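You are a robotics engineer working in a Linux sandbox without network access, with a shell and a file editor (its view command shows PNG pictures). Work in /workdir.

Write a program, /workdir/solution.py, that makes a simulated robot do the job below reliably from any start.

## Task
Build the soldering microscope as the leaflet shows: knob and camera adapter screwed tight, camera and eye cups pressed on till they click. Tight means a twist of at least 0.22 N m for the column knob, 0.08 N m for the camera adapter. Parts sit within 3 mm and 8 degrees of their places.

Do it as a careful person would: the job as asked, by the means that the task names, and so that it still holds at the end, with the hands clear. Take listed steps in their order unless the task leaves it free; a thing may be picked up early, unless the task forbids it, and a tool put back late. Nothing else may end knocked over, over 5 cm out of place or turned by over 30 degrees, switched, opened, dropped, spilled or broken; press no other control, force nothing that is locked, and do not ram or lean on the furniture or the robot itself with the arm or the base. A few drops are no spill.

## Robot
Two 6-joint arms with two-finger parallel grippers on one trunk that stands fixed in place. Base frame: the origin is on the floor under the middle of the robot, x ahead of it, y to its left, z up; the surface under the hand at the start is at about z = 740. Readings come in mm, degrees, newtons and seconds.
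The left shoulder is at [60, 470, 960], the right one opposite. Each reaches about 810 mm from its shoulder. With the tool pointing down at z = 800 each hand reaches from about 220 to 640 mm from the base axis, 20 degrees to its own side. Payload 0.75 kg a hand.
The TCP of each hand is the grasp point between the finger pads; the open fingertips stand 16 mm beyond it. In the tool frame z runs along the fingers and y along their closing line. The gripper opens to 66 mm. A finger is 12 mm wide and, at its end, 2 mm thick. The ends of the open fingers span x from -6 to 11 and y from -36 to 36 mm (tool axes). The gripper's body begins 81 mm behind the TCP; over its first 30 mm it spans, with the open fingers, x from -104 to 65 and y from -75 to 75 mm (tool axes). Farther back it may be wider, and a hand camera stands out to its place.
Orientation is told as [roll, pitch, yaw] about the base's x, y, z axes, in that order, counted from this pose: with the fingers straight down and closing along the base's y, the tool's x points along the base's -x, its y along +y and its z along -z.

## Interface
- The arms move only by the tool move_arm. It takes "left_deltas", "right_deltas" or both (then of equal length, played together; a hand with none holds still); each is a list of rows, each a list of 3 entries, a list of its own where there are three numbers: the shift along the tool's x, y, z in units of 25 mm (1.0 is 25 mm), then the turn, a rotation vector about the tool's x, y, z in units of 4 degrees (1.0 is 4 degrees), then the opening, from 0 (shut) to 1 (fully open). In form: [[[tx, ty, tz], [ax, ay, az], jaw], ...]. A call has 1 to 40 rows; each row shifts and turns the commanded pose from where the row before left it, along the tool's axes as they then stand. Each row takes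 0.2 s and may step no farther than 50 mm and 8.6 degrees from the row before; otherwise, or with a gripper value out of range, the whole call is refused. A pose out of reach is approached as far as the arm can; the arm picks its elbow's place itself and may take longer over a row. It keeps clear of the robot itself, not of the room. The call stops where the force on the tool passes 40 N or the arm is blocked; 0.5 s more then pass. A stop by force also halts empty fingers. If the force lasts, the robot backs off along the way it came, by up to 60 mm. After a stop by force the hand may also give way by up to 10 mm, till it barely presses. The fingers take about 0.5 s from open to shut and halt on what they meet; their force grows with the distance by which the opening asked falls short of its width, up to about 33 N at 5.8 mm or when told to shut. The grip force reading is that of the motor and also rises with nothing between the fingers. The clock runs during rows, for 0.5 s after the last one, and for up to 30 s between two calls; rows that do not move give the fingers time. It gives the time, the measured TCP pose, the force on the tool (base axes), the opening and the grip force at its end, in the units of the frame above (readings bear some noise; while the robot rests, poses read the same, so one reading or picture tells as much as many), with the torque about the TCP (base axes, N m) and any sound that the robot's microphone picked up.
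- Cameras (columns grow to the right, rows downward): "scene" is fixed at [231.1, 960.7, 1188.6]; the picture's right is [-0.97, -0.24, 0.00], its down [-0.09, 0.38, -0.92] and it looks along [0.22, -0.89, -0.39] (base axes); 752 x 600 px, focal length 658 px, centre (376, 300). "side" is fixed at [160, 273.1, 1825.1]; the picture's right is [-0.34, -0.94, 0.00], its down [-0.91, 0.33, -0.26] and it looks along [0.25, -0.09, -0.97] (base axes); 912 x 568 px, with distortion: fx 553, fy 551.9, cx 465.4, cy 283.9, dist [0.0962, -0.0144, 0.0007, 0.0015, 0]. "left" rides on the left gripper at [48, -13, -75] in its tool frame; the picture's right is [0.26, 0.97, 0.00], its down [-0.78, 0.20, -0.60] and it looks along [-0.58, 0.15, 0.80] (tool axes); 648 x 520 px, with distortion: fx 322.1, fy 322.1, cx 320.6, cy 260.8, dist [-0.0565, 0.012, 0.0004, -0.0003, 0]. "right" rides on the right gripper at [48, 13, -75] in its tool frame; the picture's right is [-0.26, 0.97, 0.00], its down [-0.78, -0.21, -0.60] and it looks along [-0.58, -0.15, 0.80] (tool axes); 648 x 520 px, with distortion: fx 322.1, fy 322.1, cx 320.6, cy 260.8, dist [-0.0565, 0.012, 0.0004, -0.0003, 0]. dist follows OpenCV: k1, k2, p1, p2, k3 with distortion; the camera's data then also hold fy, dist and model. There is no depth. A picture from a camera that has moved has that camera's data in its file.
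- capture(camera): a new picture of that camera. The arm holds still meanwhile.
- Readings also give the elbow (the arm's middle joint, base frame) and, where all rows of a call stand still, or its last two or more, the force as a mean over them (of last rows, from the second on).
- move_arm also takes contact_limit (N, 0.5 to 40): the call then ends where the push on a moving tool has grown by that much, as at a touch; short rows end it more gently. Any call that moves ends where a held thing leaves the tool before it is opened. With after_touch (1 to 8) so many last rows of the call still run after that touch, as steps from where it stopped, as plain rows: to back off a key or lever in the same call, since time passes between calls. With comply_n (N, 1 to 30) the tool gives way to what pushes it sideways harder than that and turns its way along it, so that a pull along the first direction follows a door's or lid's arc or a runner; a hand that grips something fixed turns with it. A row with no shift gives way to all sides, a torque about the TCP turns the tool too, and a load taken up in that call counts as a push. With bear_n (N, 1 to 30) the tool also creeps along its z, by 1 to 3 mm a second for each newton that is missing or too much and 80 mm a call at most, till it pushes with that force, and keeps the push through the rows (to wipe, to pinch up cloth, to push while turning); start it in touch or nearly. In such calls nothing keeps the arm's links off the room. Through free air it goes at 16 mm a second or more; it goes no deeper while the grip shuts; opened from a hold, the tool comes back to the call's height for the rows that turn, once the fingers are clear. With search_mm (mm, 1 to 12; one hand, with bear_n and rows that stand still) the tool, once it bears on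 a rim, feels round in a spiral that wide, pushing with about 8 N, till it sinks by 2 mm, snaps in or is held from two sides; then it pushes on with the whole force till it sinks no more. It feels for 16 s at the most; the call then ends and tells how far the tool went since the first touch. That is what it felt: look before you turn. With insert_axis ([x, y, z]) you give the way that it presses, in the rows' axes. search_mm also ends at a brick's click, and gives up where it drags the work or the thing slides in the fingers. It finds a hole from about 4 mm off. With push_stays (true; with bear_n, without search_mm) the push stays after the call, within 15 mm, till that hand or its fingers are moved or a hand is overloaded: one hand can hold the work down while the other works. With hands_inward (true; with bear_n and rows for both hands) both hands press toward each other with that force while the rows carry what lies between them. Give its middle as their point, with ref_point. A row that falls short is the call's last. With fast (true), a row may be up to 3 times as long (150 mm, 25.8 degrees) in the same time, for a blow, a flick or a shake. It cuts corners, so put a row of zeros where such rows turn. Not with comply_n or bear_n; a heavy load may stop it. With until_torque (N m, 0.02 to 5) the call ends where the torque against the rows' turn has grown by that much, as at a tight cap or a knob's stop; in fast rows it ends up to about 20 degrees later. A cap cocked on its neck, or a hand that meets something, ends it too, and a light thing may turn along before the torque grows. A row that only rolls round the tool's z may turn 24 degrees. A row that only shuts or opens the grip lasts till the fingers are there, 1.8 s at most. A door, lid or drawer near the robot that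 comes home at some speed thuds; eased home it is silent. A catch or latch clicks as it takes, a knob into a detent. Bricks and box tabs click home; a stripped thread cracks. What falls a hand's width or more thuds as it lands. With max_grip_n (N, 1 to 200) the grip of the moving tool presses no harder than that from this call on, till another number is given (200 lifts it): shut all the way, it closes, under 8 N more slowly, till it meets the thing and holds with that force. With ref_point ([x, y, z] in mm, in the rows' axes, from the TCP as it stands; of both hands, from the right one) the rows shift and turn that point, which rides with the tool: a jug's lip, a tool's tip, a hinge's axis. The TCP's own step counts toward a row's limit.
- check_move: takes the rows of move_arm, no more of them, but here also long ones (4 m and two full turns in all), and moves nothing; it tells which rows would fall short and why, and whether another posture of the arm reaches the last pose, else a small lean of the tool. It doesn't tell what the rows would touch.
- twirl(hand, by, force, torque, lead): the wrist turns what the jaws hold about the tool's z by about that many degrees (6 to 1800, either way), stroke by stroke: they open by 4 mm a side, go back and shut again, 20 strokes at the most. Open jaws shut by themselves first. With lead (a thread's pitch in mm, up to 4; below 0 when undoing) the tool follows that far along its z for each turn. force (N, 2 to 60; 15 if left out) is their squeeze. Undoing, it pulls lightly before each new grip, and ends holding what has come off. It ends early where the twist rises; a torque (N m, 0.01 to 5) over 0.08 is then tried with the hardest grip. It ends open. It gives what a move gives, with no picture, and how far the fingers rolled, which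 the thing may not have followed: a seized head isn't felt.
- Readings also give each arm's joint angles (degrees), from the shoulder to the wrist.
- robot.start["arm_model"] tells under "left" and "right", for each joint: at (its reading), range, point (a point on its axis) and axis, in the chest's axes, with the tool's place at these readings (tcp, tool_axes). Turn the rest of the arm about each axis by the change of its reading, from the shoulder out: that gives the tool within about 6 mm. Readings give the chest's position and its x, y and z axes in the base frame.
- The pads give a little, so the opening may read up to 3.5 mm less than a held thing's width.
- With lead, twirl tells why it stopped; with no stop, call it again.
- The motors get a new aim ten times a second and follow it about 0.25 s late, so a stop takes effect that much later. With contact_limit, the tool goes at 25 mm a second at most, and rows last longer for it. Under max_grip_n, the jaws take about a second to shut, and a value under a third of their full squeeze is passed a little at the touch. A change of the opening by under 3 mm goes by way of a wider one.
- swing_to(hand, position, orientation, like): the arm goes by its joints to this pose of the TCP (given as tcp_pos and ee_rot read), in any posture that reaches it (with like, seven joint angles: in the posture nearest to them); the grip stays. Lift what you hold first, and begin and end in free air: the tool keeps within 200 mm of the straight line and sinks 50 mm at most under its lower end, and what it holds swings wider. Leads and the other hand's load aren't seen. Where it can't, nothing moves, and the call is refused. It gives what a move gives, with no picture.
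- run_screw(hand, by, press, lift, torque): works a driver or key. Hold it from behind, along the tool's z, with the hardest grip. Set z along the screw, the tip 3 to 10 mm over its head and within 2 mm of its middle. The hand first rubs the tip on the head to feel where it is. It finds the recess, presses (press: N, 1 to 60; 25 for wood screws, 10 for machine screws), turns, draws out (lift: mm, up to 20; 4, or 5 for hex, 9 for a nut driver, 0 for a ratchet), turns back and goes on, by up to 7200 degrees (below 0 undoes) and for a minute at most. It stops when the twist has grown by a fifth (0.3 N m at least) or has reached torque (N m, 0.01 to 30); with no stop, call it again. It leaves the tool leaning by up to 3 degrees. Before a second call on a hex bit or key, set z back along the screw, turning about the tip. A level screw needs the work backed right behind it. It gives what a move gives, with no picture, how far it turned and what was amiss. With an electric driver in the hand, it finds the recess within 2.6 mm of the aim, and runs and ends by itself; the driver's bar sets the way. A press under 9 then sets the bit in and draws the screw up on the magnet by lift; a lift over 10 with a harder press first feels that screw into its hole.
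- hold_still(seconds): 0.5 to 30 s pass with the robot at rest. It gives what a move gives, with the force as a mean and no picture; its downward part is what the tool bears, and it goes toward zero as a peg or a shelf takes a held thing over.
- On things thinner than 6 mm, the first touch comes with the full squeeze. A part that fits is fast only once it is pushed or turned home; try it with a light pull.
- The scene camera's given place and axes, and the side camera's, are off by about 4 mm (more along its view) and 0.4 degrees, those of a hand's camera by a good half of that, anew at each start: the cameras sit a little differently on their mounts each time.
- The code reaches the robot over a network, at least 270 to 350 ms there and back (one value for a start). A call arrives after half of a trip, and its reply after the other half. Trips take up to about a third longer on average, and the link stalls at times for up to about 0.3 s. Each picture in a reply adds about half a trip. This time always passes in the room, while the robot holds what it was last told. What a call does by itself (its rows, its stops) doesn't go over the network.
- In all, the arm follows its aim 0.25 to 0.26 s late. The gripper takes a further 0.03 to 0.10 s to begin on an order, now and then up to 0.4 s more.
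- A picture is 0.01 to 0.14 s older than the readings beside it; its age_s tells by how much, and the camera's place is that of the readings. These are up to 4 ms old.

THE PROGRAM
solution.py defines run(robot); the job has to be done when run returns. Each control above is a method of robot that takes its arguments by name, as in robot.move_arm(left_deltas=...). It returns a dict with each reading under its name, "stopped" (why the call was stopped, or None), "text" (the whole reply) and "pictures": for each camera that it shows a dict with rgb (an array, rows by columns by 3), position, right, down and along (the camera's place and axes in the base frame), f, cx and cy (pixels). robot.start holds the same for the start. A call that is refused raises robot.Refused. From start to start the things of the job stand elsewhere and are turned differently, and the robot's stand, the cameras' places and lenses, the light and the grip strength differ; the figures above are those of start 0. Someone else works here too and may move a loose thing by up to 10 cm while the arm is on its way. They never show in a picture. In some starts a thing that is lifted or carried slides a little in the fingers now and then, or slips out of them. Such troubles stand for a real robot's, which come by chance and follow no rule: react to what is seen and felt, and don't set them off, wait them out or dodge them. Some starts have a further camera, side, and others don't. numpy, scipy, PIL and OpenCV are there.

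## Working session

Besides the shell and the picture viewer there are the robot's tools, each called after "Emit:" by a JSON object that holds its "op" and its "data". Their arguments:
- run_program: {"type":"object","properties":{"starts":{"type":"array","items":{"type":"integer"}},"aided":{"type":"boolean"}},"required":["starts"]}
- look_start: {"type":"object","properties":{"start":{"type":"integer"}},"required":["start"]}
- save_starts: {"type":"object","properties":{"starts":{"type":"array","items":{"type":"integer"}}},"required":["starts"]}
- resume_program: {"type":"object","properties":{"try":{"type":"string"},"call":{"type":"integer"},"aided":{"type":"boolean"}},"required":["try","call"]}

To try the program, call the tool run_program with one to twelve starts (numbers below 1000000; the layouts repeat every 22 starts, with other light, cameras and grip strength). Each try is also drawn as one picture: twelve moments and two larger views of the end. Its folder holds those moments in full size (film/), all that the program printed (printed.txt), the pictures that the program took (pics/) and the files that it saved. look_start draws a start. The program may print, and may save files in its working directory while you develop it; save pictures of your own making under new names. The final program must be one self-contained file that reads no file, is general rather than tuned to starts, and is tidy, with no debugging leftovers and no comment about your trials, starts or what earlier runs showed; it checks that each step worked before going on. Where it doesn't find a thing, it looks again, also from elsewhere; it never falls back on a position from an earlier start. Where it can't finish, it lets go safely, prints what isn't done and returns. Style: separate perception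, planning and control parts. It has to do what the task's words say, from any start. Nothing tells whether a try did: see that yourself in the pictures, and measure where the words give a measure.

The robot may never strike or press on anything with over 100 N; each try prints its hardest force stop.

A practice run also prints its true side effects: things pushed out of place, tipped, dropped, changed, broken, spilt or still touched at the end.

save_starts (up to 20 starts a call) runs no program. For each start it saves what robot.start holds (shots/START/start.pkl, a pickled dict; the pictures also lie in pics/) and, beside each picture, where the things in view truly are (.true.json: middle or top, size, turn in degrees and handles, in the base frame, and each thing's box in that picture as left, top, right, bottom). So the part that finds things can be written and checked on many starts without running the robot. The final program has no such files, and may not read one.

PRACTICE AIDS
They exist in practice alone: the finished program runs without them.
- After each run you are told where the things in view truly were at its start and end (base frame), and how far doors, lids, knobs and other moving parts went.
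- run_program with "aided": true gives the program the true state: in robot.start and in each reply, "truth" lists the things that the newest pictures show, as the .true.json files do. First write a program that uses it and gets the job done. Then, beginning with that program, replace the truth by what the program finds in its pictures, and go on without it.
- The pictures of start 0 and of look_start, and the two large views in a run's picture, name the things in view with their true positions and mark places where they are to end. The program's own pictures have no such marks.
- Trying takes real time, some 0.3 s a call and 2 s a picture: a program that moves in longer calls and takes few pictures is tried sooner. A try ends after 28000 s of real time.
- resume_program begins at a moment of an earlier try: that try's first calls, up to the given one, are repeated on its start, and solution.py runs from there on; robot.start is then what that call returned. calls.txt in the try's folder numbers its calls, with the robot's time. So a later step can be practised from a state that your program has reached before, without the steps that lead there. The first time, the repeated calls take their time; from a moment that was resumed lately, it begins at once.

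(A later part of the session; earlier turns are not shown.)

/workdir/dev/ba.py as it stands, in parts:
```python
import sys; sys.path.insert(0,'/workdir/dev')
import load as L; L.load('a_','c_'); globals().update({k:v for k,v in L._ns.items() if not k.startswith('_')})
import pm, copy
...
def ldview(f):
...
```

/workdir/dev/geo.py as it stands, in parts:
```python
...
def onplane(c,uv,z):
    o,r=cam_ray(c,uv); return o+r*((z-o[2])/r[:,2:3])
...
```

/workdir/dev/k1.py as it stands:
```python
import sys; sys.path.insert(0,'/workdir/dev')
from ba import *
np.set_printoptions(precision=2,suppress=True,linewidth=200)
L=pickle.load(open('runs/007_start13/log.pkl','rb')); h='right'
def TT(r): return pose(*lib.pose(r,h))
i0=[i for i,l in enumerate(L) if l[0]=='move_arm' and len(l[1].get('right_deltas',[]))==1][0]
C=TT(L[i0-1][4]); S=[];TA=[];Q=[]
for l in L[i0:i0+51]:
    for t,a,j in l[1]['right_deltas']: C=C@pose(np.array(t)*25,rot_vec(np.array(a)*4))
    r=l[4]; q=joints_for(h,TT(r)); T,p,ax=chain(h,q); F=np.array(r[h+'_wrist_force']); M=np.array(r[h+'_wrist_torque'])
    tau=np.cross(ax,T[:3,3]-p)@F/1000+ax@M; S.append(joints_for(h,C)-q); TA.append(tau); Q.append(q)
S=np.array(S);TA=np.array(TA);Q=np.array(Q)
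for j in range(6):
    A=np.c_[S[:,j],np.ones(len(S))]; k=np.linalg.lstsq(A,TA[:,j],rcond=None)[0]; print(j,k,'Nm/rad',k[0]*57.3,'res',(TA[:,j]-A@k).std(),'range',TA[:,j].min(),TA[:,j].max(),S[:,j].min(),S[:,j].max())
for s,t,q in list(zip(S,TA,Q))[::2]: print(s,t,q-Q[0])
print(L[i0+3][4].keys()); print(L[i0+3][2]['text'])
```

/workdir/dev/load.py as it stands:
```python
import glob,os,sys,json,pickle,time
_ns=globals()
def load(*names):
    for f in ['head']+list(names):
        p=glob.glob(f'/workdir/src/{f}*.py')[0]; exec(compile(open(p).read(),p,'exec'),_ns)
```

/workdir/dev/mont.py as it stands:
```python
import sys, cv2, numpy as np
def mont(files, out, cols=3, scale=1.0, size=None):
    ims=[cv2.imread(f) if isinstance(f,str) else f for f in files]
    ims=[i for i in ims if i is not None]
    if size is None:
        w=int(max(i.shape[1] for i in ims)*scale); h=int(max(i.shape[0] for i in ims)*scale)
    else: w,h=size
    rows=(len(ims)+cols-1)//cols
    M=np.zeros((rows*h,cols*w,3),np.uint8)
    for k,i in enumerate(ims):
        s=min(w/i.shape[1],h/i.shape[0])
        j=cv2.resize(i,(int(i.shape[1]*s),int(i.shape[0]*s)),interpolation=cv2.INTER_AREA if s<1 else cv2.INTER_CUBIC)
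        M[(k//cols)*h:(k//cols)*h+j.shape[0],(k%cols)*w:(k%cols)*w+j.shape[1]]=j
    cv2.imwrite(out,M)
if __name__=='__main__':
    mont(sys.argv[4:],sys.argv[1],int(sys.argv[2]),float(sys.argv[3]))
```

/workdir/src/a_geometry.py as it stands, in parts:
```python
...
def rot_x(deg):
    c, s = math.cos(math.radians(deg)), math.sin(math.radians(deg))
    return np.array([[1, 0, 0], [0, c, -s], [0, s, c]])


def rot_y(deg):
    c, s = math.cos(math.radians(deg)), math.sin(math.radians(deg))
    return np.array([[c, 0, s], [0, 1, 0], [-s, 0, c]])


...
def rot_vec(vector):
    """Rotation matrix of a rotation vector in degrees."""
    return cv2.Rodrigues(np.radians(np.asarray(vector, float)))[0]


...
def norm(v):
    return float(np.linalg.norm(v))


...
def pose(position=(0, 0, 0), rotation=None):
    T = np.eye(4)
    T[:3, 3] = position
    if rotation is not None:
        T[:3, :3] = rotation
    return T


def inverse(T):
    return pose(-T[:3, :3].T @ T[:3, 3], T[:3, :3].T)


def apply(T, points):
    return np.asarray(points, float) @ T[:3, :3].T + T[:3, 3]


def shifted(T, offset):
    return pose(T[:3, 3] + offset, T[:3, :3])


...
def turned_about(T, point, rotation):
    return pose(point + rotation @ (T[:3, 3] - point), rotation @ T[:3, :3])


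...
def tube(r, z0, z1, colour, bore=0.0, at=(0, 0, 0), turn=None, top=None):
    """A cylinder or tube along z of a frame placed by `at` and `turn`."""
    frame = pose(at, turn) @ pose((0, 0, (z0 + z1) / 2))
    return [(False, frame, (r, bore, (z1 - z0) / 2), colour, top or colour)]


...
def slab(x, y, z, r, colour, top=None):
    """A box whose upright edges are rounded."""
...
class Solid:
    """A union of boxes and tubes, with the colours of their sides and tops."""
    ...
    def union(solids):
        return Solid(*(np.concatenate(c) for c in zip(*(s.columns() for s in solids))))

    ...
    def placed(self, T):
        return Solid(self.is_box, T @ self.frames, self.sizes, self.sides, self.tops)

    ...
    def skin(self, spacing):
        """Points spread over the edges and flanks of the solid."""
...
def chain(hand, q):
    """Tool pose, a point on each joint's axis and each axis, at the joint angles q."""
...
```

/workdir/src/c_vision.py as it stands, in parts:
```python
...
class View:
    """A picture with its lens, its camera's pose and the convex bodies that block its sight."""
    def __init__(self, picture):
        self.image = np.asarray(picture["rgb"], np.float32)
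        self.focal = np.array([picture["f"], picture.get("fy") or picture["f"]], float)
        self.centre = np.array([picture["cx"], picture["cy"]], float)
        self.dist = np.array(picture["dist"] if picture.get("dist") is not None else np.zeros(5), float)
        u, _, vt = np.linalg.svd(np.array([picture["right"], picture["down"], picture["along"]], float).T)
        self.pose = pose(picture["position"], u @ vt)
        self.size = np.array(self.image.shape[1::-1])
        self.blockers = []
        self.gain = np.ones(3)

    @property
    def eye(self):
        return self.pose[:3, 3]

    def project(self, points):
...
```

```bash
cd /workdir; cat >> dev/k1.py <<'E'
print('-----')
W=np.array([np.r_[l[4][h+'_wrist_force'],l[4][h+'_wrist_torque']] for l in L[i0:i0+51]])
A=np.c_[S,np.ones(len(S))]; k=np.linalg.lstsq(A,W,rcond=None)[0]; print(k.T,(W-A@k).std(0))
T,p,ax=chain(h,Q[0]); Jv=np.cross(ax,T[:3,3]-p)/1000; J=np.c_[Jv,ax]
print(Jv); print('J F',Jv@k[:6,:3].T); print('inv',np.linalg.inv(J)); print('pinv',np.linalg.pinv(Jv))
E
OMP_NUM_THREADS=1 python3 dev/k1.py | sed -n '/-----/,$p'
```

```text
-----
[[ 0.13 -3.95  7.07  0.97  0.52 -0.56  1.58]
 [-2.43 -2.28  3.49 -2.24 -1.19 -1.56  0.19]
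 [-1.38  2.72  2.53 -0.54  0.46  0.8   2.24]
 [-0.02 -0.02 -0.07  0.16  0.1   0.16 -0.03]
 [-0.04  0.02  0.07 -0.17 -0.35 -0.07  0.05]
 [ 0.07  0.01  0.01  0.05  0.07  0.07  0.02]] [0.96 0.56 0.41 0.03 0.03 0.02]
[[-0.27  0.5   0.  ]
 [-0.03 -0.02 -0.57]
 [-0.25 -0.14 -0.39]
 [-0.05  0.09 -0.  ]
 [-0.14 -0.08 -0.11]
 [ 0.    0.    0.  ]]
J F [[-1.25 -0.09 -0.15 -1.38 -0.73 -0.63]
 [ 0.82 -1.37 -1.73  0.31 -0.26 -0.41]
 [ 0.84  0.25 -3.24  0.27 -0.15  0.04]
 [-0.22 -0.01 -0.05 -0.24 -0.13 -0.11]
 [ 0.34  0.43 -1.57  0.11 -0.03  0.12]
 [-0.   -0.    0.    0.    0.    0.  ]]
inv [[-1.06  2.67 -4.41  1.31  1.7  -2.03]
 [ 1.94  1.45 -2.4  -2.14  1.01  3.41]
 [-0.   -1.37 -1.39  0.18  2.76 -0.21]
 [-0.32 -0.17  0.46  1.72 -0.8  -1.22]
 [-0.17  0.29 -0.86  1.06  1.43 -0.8 ]
 [-0.25 -0.01  0.02  1.42 -0.05 -2.25]]
pinv [[-0.83  1.95 -2.32 -0.17 -1.78  0.  ]
 [ 1.49  1.04 -1.24  0.26 -0.97  0.  ]
 [ 0.   -1.86  0.02 -0.    0.4  -0.  ]]
```

```bash
cd /workdir; cat > dev/t7.py <<'E'
import sys; sys.path.insert(0,'/workdir/dev')
from ba import *
import geo
np.set_printoptions(precision=1,suppress=True,linewidth=200)
s=pickle.load(open('shots/0/start.pkl','rb')); A=s['pictures']['scene']; B=s['pictures']['side']
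for z in (760,800,820,830,850):
    print(z,geo.onplane(A,[(556,184),(560,500)],z).ravel(),geo.onplane(B,[(420,437),(600,372),(800,295)],z).ravel())
ims=[]
for n in (0,13):
    s=pickle.load(open(f'shots/{n}/start.pkl','rb'))
    ims+=[s['pictures'][c]['rgb'][...,::-1] for c in('scene','side')]
mont(ims[2:],'view/a.png',2,0.9)
for n in range(22):
    s=pickle.load(open(f'shots/{n}/start.pkl','rb')); print(n,np.array(s['pictures']['scene']['position']),np.array(s['left_tcp_pos']),np.array(s['right_tcp_pos']),s['chest position'])
E
OMP_NUM_THREADS=1 python3 dev/t7.py
```

```text
760 [ 177.2 -940.1  760.   180.   423.   760. ] [ 184.7  353.2  760.   182.9   -6.1  760.   195.  -421.9  760. ]
800 [ 182.2 -762.7  800.   184.8  473.2  800. ] [ 183.8  350.2  800.   182.     4.4  800.   193.7 -395.8  800. ]
820 [ 184.7 -674.   820.   187.2  498.3  820. ] [ 183.3  348.7  820.   181.6    9.6  820.   193.  -382.7  820. ]
830 [ 186.  -629.6  830.   188.4  510.8  830. ] [ 183.1  348.   830.   181.4   12.2  830.   192.7 -376.2  830. ]
850 [ 188.5 -540.9  850.   190.8  535.9  850. ] [ 182.6  346.5  850.   180.9   17.5  850.   192.  -363.1  850. ]
0 [ 231.1  960.7 1188.6] [ 458.1  333.9 1018.9] [ 282.4  -57.3 1063.7] [0.0, -0.0, 960.0]
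1 [ 392.7 -886.3 1251.8] [ 303.2  183.3 1084.6] [342.8 -78.3 973.4] [-0.1, -0.2, 959.8]
2 [ 124.8 -921.6 1213.7] [ 336.4  108.6 1044.1] [ 313.2 -164.3 1057.8] [-0.0, 0.0, 960.0]
3 [ 170.3  783.1 1226. ] [ 287.9   28.1 1054.1] [ 456.8 -355.4 1006.4] [0.1, -0.0, 960.0]
4 [ 284.  1125.8 1449. ] [ 270.   105.2 1059.9] [ 317.7 -154.7 1028.7] [0.0, 0.1, 960.0]
5 [ 355.4 -894.4 1183. ] [ 319.   153.4 1052.7] [ 370.1 -193.3 1017.1] [-0.1, 0.0, 960.0]
6 [ -127.1 -1307.8  1188.9] [ 280.5   70.9 1050.8] [ 309.8 -169.8 1103.2] [-0.1, -0.3, 960.1]
7 [  77.8  937.7 1194.7] [ 377.3  402.  1063.6] [ 398.  -600.8 1024.4] [-0.1, 0.2, 960.2]
8 [  -83.8 -1036.1  1335. ] [340.9  92.9 974.6] [ 397.  -290.2  997. ] [0.0, -0.1, 959.9]
9 [ 138.1  927.9 1150.7] [ 361.3  210.2 1034.2] [ 324.6 -138.4 1042.4] [0.0, -0.0, 960.0]
10 [   66.4 -1187.1  1239.5] [ 371.9  191.  1011.1] [ 319.6 -150.9 1021.3] [-0.1, 0.1, 960.1]
11 [ 188.8  862.3 1079.6] [ 341.3   92.2 1025.6] [ 351.6 -226.5 1054.3] [0.1, 0.1, 960.0]
12 [ 124.   873.3 1303.1] [ 367.1  199.5 1027.1] [ 333.8 -114.1 1021.9] [0.0, -0.0, 960.2]
13 [ -26.3 -949.8 1075.4] [342.9  82.3 974. ] [ 308.6 -173.  1089.3] [-0.1, -0.0, 960.0]
14 [ 499.4 -850.1 1298.7] [ 347.3  232.7 1047.8] [ 280.7  -66.1 1043.7] [0.0, -0.2, 959.9]
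15 [ 348.7 -950.5 1247. ] [373.6 185.3 975.6] [ 331.3 -121.6 1022.9] [0.1, -0.0, 960.0]
16 [ 264.9  995.5 1096.3] [ 364.9  203.3 1023.6] [ 317.6 -154.6 1065.3] [-0.1, -0.1, 960.1]
17 [ 556.3  870.7 1327.5] [ 324.3  140.1 1024.4] [ 315.8 -158.  1027.4] [-0.1, -0.0, 960.2]
18 [ 281.1  821.2 1261.4] [340.6  92.9 974.3] [ 397.8 -194.8  995.8] [-0.1, 0.1, 960.0]
19 [   62.5 -1007.2  1083.8] [349.9  37.5 973.4] [ 400.2 -326.3 1025.5] [0.1, 0.1, 960.2]
20 [  65.4  898.4 1242.1] [ 312.8  165.4 1061.3] [ 332.8 -117.5 1028.6] [0.0, 0.0, 960.1]
21 [ -447.1 -1928.6  1683.9] [392.1 141.6 975.1] [ 270.5 -101.1 1061.5] [0.1, 0.2, 960.0]
```

View /workdir/view/a.png

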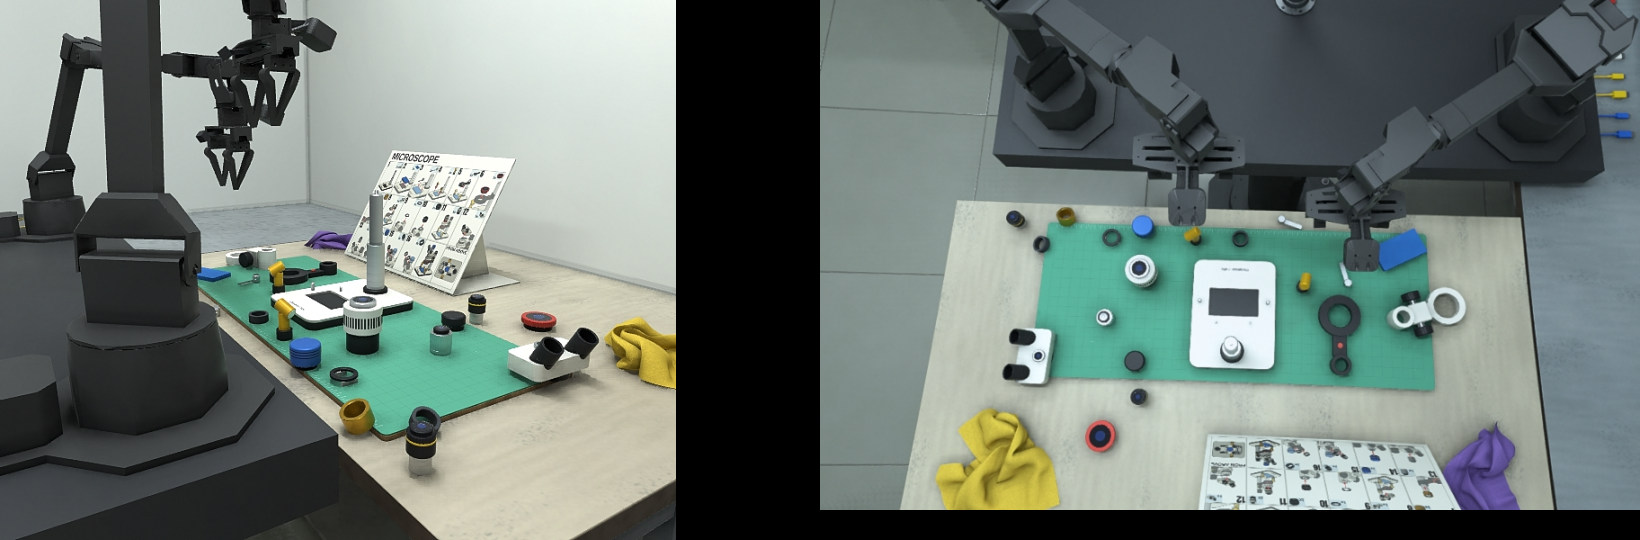

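```bash
cd /workdir
cat > dev/h1.py <<'E'
import sys; sys.path.insert(0,'/workdir/dev')
from ba import *
P,C=pickle.load(open('dev/f2.pkl','rb'))
BL=[(8.4,.4,17.5),(-1.6,.1,16.5),(-1.6,1.5,15),(-23,5.9,-45),(-23,24,-45),(19,5,-34),(18.8,23,-34),(-22,7,-56),(-22,24,-56),(19,7,-56),(19,24,-56)]
KN=[(x,y,z) for y in(6,25) for x,z in((18,-34),(27,-43),(30,-49),(29,-55),(24,-61),(-20,-58))]
BS=[(x,y,z) for y in(7,32) for x in(-16,23) for z in(-59,-98)]
def hulls(o): return [(np.array(H,float)+[0,o/2,0])*[1,s,1] for H in(BL,KN,BS) for s in(1,-1)]
def bx(x,y,z): return np.array([(a,b,c) for a in x for b in y for c in z],float)
BODY=[bx((-28,30),(-75,75),(-104,-97)),bx((-24,26),(-30,30),(-140,-100)),bx((-104,-50),(-22,22),(-150,-104)),bx((44,66),(-23,23),(-96,-73)),bx((-20,20),(-27,27),(-215,-140))]
def dr(im,v,Hs,z,o=(0,0)):
    for H in Hs:
        hull=ConvexHull(H); 
        for i,s in enumerate(hull.simplices):
            for k in range(3):
                if hull.equations[i,:3]@hull.equations[hull.neighbors[i,k],:3]>.97: continue
                a,b=H[s[(k+1)%3]],H[s[(k+2)%3]]; u=v.project(a+(b-a)*np.linspace(0,1,20)[:,None]); u=u[(np.abs(u)<1200).all(1)&(np.abs((a+(b-a)*np.linspace(0,1,20)[:,None]-v.eye)@v.pose[:3,:3])[:,:2].max(1)<1.6*((a+(b-a)*np.linspace(0,1,20)[:,None]-v.eye)@v.pose[:3,2]))]
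                if len(u)>1: cv2.polylines(im,[((u-o)*z).astype(np.int32)],False,(0,0,255),1,cv2.LINE_AA)
    return im
ims=[]
for n,o in (('070',66.1),('077',9.9)):
    v=ldview(f'runs/007_start13/pics/{n}_right.png'); v.pose=C; im=(255*(v.image[...,::-1]/255)**.5).astype('uint8').copy(); ims.append(dr(im,v,hulls(o),1))
for n in(0,5):
    s=pickle.load(open(f'shots/{n}/start.pkl','rb')); v=View(s['pictures']['scene']); h='left' if n==0 else 'right'; T=pose(*lib.pose(s,h)); u=v.project(T[:3,3]+[0,0,90])-[130,104]
    im=(255*(v.image[...,::-1]/255)**.5).astype('uint8'); im=cv2.warpAffine(im,np.array([[2.5,0,-2.5*u[0]],[0,2.5,-2.5*u[1]]]),(648,520),flags=cv2.INTER_CUBIC)
    ims.append(dr(im,v,[apply(T,H) for H in hulls(66)+BODY],2.5,u))
mont(ims,'view/a.png',2,1)
E
OMP_NUM_THREADS=1 python3 dev/h1.py
```

```text
(no output)
```

View /workdir/view/a.png

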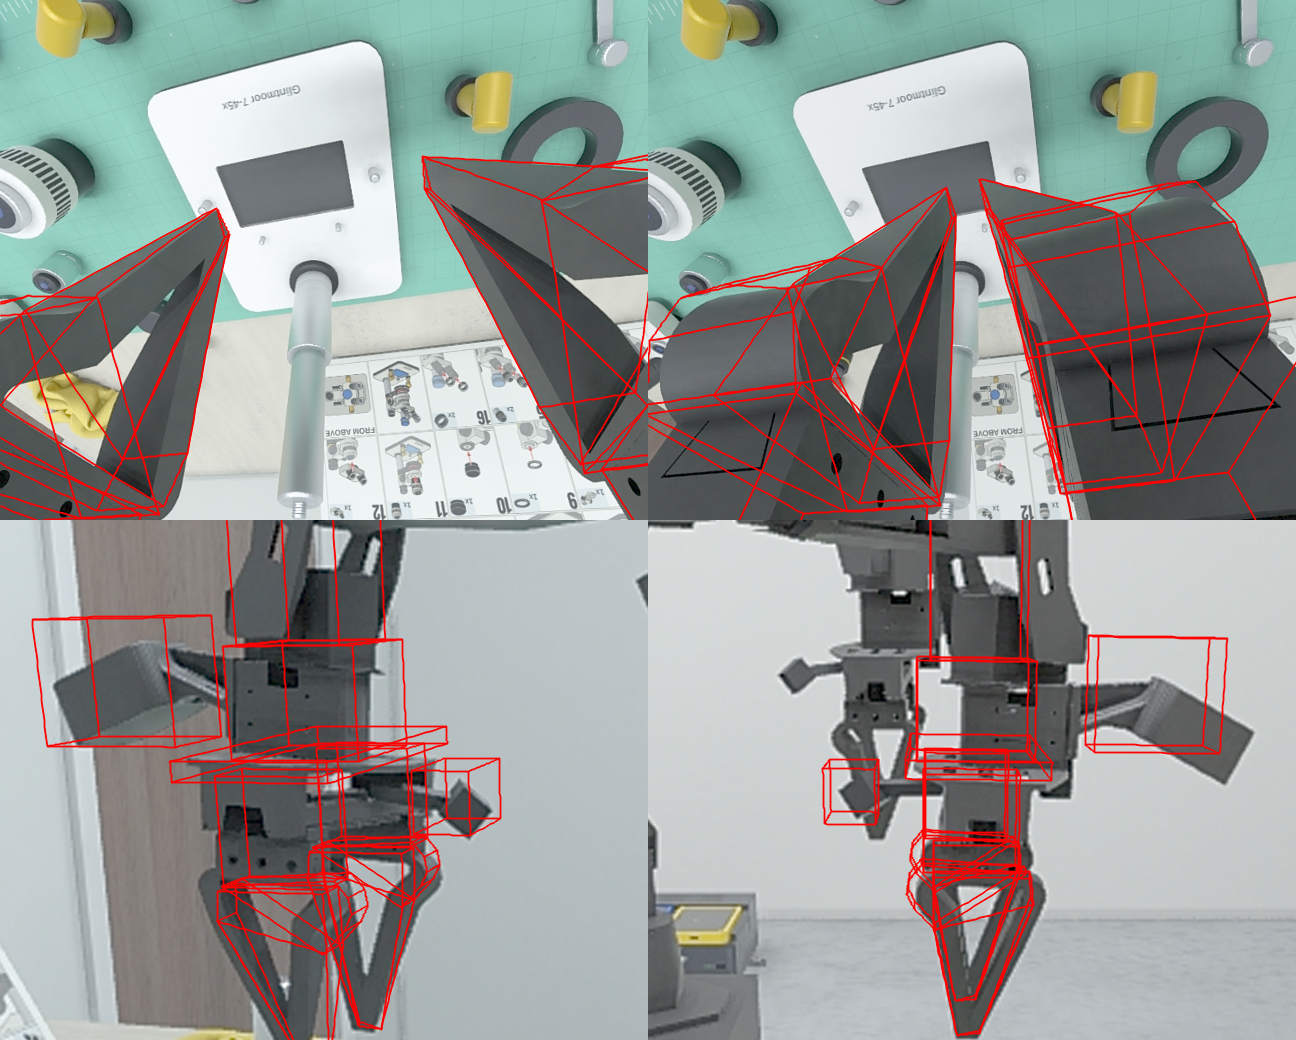

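```bash
cd /workdir; cat > src/head.py <<'E'
"""Builds the soldering microscope of the leaflet with two arms."""

import itertools
import math

import cv2
import numpy as np
from scipy.spatial import ConvexHull
E
cat > src/b_models.py <<'E'
# ======================================================================================
# Models: the kit, the robot's hand and the known world (mm; a part's z is its axis)
# ======================================================================================

MIRROR = (math.nan,) * 3
BLACK, WHITE, GREEN, WOOD = (62, 62, 68), (225, 225, 222), (75, 150, 120), (175, 168, 152)
BLUE, YELLOW, RED, BRASS = (50, 125, 215), (205, 160, 40), (200, 75, 65), (170, 140, 50)
BROWN, GLASS, NAVY = (100, 75, 50), (45, 47, 55), (55, 70, 130)
TABLE_Z, MAT_X, MAT_Y, MAT_TOP = 740.0, (-163.0, 157.0), 400.0, 9.0
BASE_TOP, COLUMN_X = 27.2, 98.0
UPRIGHT, FLIPPED, LYING = np.eye(3), rot_y(180), rot_y(90)


def disc(r, z, colour, x=0.0):
    return tube(r, z, z + 0.05, colour, at=(x, 0, 0))


class Kind:
    """A kind of thing: its shape, how it may rest and the turn after which it looks alike."""

    def __init__(self, name, pieces, rests=(UPRIGHT,), period=0.0):
        self.name, self.solid, self.rests, self.period = name, Solid.of(pieces), rests, period
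        self.skin = self.solid.skin(5.0)
        self.middle = (self.skin.min(0) + self.skin.max(0)) / 2
        self.radius = float(np.linalg.norm(self.skin - self.middle, axis=1).max())

    @property
    def is_round(self):
        return self.period == 0


def stand_pieces():
    outline, column = ((-87.5, 131.3), (-84.3, 84.3)), (COLUMN_X, 0, 0)
    pieces = slab(*outline, (MAT_TOP, 23), 17.6, BLACK) + slab(*outline, (23, BASE_TOP), 17.6, WHITE)
    pieces += box((-28.5, 28.5), (-50.5, 50.5), (BASE_TOP - 0.1, BASE_TOP + 0.02), BLACK)
    for side in (1, -1):
        pieces += tube(4, BASE_TOP, BASE_TOP + 14, MIRROR, at=(0, 69 * side, 0))
        pieces += tube(2.5, BASE_TOP, BASE_TOP + 8, MIRROR, at=(42, 34 * side, 0))
    pieces += tube(24, BASE_TOP, 33.7, BLACK, at=column) + tube(17, 33.7, 119.4, MIRROR, at=column)
    return pieces + tube(12, 119.4, 212, MIRROR, at=column) + tube(4, 212, 220, MIRROR, at=column)


def focus_arm_pieces():
    pieces = tube(36.9, 0.9, 17.6, WHITE, 25.3) + tube(20.9, 0, 44, WHITE, 12.7, at=(COLUMN_X, 0, 0))
    pieces += box((44.2, 81.4), (-18.7, 18.7), (3, 39), WHITE) + box((28, 50), (-15.9, 15.9), (2, 17.2), WHITE)
    for roll in (90, -90):
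        pieces += tube(16.8, 27, 43.8, BLACK, at=(63.2, 0, 21.6), turn=rot_x(roll))
    return pieces


def head_pieces():
    pieces = slab((-31.8, 26.2), (-52, 52), (8.9, 31.9), 10.3, WHITE) + tube(18, 0, 8.9, MIRROR)
    pieces += tube(11.5, 31.9, 36.6, MIRROR, at=(9.2, 0, 0))
    for side in (1, -1):
        pieces += tube(14.8, -8, 29.3, BLACK, 11.7, at=(-19.5, 33 * side, 31.9), turn=rot_y(-30))
    return pieces


ANY_REST = (UPRIGHT, FLIPPED, LYING)
ON_ITS_SIDE = (UPRIGHT, rot_x(90), rot_x(-90))
MAT = Kind("mat", slab(MAT_X, (-MAT_Y, MAT_Y), (0, MAT_TOP), 8, BROWN, GREEN), period=360)
STAND = Kind("stand", stand_pieces(), period=360)
LEAFLET = Kind("leaflet", box((0, 4), (-212, 212), (0, 305), WHITE, turn=rot_y(30)), period=360)
PLATE = Kind("stage plate", box((-28, 28), (-50, 50), (0, 9), BLUE), period=180)
CLIP = Kind("stage clip", tube(8, 0, 17, MIRROR) + box((-46, -4), (-4.4, 4.4), (5.5, 6.8), MIRROR), ON_ITS_SIDE, 360)
LAMP = Kind("spot lamp", tube(12.8, 0, 15.5, BLACK) + tube(8.8, 15.5, 46, YELLOW)
            + tube(10, -14, 14, YELLOW, at=(3.4, 0, 50.2), turn=rot_y(118)), ON_ITS_SIDE, 360)
RING_LIGHT = Kind("ring light", tube(42, 1, 15.7, BLACK, 23.9) + tube(19.8, 0, 24, BLACK, 12.7, at=(COLUMN_X, 0, 0))
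                  + box((36, 83), (-13.7, 13.7), (1, 11.7), BLACK) + disc(4.5, 11.7, RED, 61), period=360)
LENS = Kind("guard lens", tube(22.3, 0, 10.3, BLACK) + tube(27.8, 10.3, 19, RED) + disc(20.8, 19, GLASS)
            + disc(9.4, 19.05, NAVY), ANY_REST)
SLEEVE = Kind("spacer sleeve", tube(17.8, 0, 22, BRASS, 13), (UPRIGHT, LYING))
FOCUS_ARM = Kind("focus arm", focus_arm_pieces(), period=360)
WASHER = Kind("column washer", tube(18.7, 0, 4, BLACK, 13.1))
KNOB = Kind("column knob", tube(17.7, 0, 11, BLACK) + tube(19.8, 11, 24, BLACK), (UPRIGHT, LYING))
ZOOM = Kind("zoom body", tube(24.3, 0, 32.2, BLACK) + tube(28.9, 32.2, 69.6, WHITE) + tube(19.7, 69.6, 78, MIRROR)
            + disc(14.9, 78, GLASS), ANY_REST)
HEAD = Kind("prism head", head_pieces(), period=360)
ADAPTER = Kind("camera adapter", tube(15.8, 0, 31.9, MIRROR) + tube(11.5, 31.9, 38, BLACK) + disc(3.5, 38, NAVY),
               (UPRIGHT, LYING))
CAMERA = Kind("camera", tube(16.5, 0, 7.7, BLACK) + tube(21.8, 7.7, 32.8, BLUE), ANY_REST)
EYEPIECE = Kind("eyepiece", tube(11.3, 0, 22.5, MIRROR) + tube(15, 22.5, 43.8, BLACK) + tube(15.05, 31, 33, YELLOW, 14)
                + tube(11.7, 43.8, 49, BLACK) + disc(4.4, 49, NAVY), ANY_REST)
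CUP = Kind("eye cup", tube(17, 0, 13, BLACK, 12.2), (UPRIGHT, LYING))
KIT = (PLATE, CLIP, CLIP, LAMP, LAMP, RING_LIGHT, LENS, SLEEVE, FOCUS_ARM, WASHER, KNOB, ZOOM, HEAD, ADAPTER,
       CAMERA, EYEPIECE, EYEPIECE, CUP, CUP)
TABLE = Solid.of(box((190, 1300), (-1200, 1200), (TABLE_Z - 40, TABLE_Z), WOOD))
TRUNK = Solid.of(box((-300, 195), (-610, 610), (760, 836), BLACK) + tube(60, 836, 990, BLACK, at=(60, 470, 0))
                 + tube(60, 836, 990, BLACK, at=(60, -470, 0)))


def corners(x, y, z):
    return np.array(list(itertools.product(x, y, z)), float)


def hull_points(vertices, spacing):
    """Points spread over the convex hull of some vertices, the vertices included."""
    points = []
    for a, b, c in vertices[ConvexHull(vertices).simplices]:
        count = math.ceil(2 * max(norm(a - b), norm(b - c), norm(c - a)) / spacing)
        points += [a + (b - a) * i / count + (c - a) * j / count for i in range(count + 1) for j in range(count + 1 - i)]
    points = np.array(points)
    return np.r_[vertices, points[np.unique(np.round(points / spacing), axis=0, return_index=True)[1]]]


FULL_OPENING = 66.0
TIP_FRONT, TIP_BACK = np.array([8.38, 0.55, 17.5]), np.array([-1.59, 0.13, 16.46])
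BACK_EDGE, FRONT_EDGE = np.array([-23.06, 5.91, -45.0]), np.array([16.91, 19.07, -25.0])
FINGER_HULLS = (
    np.array([TIP_FRONT, TIP_BACK, (8.4, 2, 15.5), (-1.6, 2, 15), (-25, 6, -50), (-25, 25, -50), (19, 5, -34),
              (19, 23, -34), (-22, 7, -58), (-22, 25, -58), (19, 7, -58), (19, 25, -58)]),
    np.array([(x, y, z) for y in (6, 26.5) for x, z in ((18, -34), (28, -43), (31, -49), (30, -56), (24, -62), (0, -58))]),
    corners((-17, 24), (7, 33), (-98, -59)))
BODY_HULLS = (corners((-30, 31), (-75, 75), (-104, -96)), corners((-28, 28), (-31, 31), (-145, -104)),
              corners((-106, -28), (-23, 23), (-142, -97)), corners((30, 66), (-24, 24), (-96, -72)))
FINGER_SKIN = np.concatenate([hull_points(h, s) for h, s in zip(FINGER_HULLS, (5.0, 10.0, 14.0))])
BODY_SKIN = np.concatenate([hull_points(h, 16.0) for h in BODY_HULLS])
FINGER_PLANES = [ConvexHull(h).equations for h in FINGER_HULLS]
LINK_RADIUS = 38.0


def both_fingers(points, opening):
    """Points of the finger on the +y side, given from its pad, for both fingers in the tool frame."""
    points = points + [0, opening / 2, 0]
    return np.r_[points, points * [1, -1, 1]]


def finger_blockers(tool, opening):
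    """The fingers as convex bodies, each a set of planes in the base frame."""
    bodies = []
    for planes, side in itertools.product(FINGER_PLANES, (1, -1)):
        normals = (planes[:, :3] * [1, side, 1]) @ tool[:3, :3].T
        bodies.append(np.c_[normals, planes[:, 3] - planes[:, 1] * opening / 2 - normals @ tool[:3, 3]])
    return bodies


def link_points(hand, q):
    """Points along the axes of the upper arm, the forearm and the wrist."""
    T, joints, _ = chain(hand, q)
    root, elbow, wrist = joints[1:4]
    spans = ((root, elbow, np.linspace(0.6, 1, 4)), (elbow, wrist, np.linspace(0.1, 1, 10)), (wrist, T[:3, 3], [0.15, 0.3]))
    return np.concatenate([a + np.outer(shares, b - a) for a, b, shares in spans])


def nominal_mount(hand):
    """Pose of a hand's camera in the tool frame, by design."""
    s = SIDE[hand]
    u, _, vt = np.linalg.svd(np.array([[0.256 * s, 0.9667, 0], [-0.7757, 0.2053 * s, -0.5968],
                                       [-0.5769, 0.153 * s, 0.8024]]).T)
    return pose((47.7, -12.7 * s, -74.77 - 0.29 * s), u @ vt)


def spread(shift, turn):
    """Covariance of a twist from the standard deviations of its shifts and turns."""
    return np.diag(np.r_[np.broadcast_to(shift, 3), np.broadcast_to(turn, 3)] ** 2.0 + 1e-8)


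def rotated_cov(cov, rotation):
    both = np.kron(np.eye(2), rotation)
    return both @ cov @ both.T


class Thing:
    """A thing in the room; cov is that of a twist about its middle, None if its pose is certain."""

    def __init__(self, kind, where=None, cov=None):
        self.kind, self.pose, self.cov = kind, where, cov
        self.seated = False

    @property
    def solid(self):
        return self.kind.solid.placed(self.pose)

    @property
    def middle(self):
        return apply(self.pose, self.kind.middle)

    def nudge(self, twist):
        self.pose = shifted(turned_about(self.pose, self.middle, rot_vec(twist[3:])), twist[:3])


class World:
    """What is known about the table and the things on it."""

    def __init__(self):
        self.mat, self.stand, self.leaflet = Thing(MAT), Thing(STAND), Thing(LEAFLET)
        self.parts = [Thing(kind) for kind in KIT]
        self.clutter = []

    def things(self):
        return [t for t in [self.mat, self.stand, self.leaflet] + self.parts if t.pose is not None]

    def solids(self, without=()):
        return [TABLE, TRUNK] + [t.solid for t in self.things() if t not in without]

    def obstacles(self, without=()):
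        return Solid.union(self.solids(without) + self.clutter)

    def ground(self, points):
        """Height of the mat or the table under points."""
        p = apply(inverse(self.mat.pose), points)
        return TABLE_Z + MAT_TOP * ((p[..., 0] > MAT_X[0]) & (p[..., 0] < MAT_X[1]) & (np.abs(p[..., 1]) < MAT_Y))
E
python3 - <<'E'
import re
s=open('/workdir/src/c_vision.py').read()
s=s.replace('''        self.blockers = []
        self.gain = np.ones(3)
''','''        self.cov = spread(4.0, 0.4)
        self.blockers = []
        self.gain = np.ones(3)
''')
open('/workdir/src/c_vision.py','w').write(s)
E
cat > dev/load.py <<'E'
import glob,os,sys,json,pickle,time
_ns=globals()
def load(*names):
    fs=['/workdir/src/head.py']+[f for f in sorted(glob.glob('/workdir/src/?_*.py')) if not names or any(os.path.basename(f).startswith(n) for n in names)]
    for p in fs: exec(compile(open(p).read(),p,'exec'),_ns)
E
sed -i "s/L.load('a_','c_')/L.load('a_','b_','c_')/" dev/ba.py
OMP_NUM_THREADS=1 python3 -c "
import sys,time; sys.path.insert(0,'dev'); import load as L; t=time.time(); L.load(); print(time.time()-t, len(L.FINGER_SKIN),len(L.BODY_SKIN),[len(k.skin) for k in L.KIT],len(L.MAT.skin))"
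```

```text
1.3254683017730713 450 275 [128, 61, 61, 159, 159, 332, 185, 106, 498, 81, 116, 310, 567, 130, 135, 180, 180, 88, 88] 1035
```

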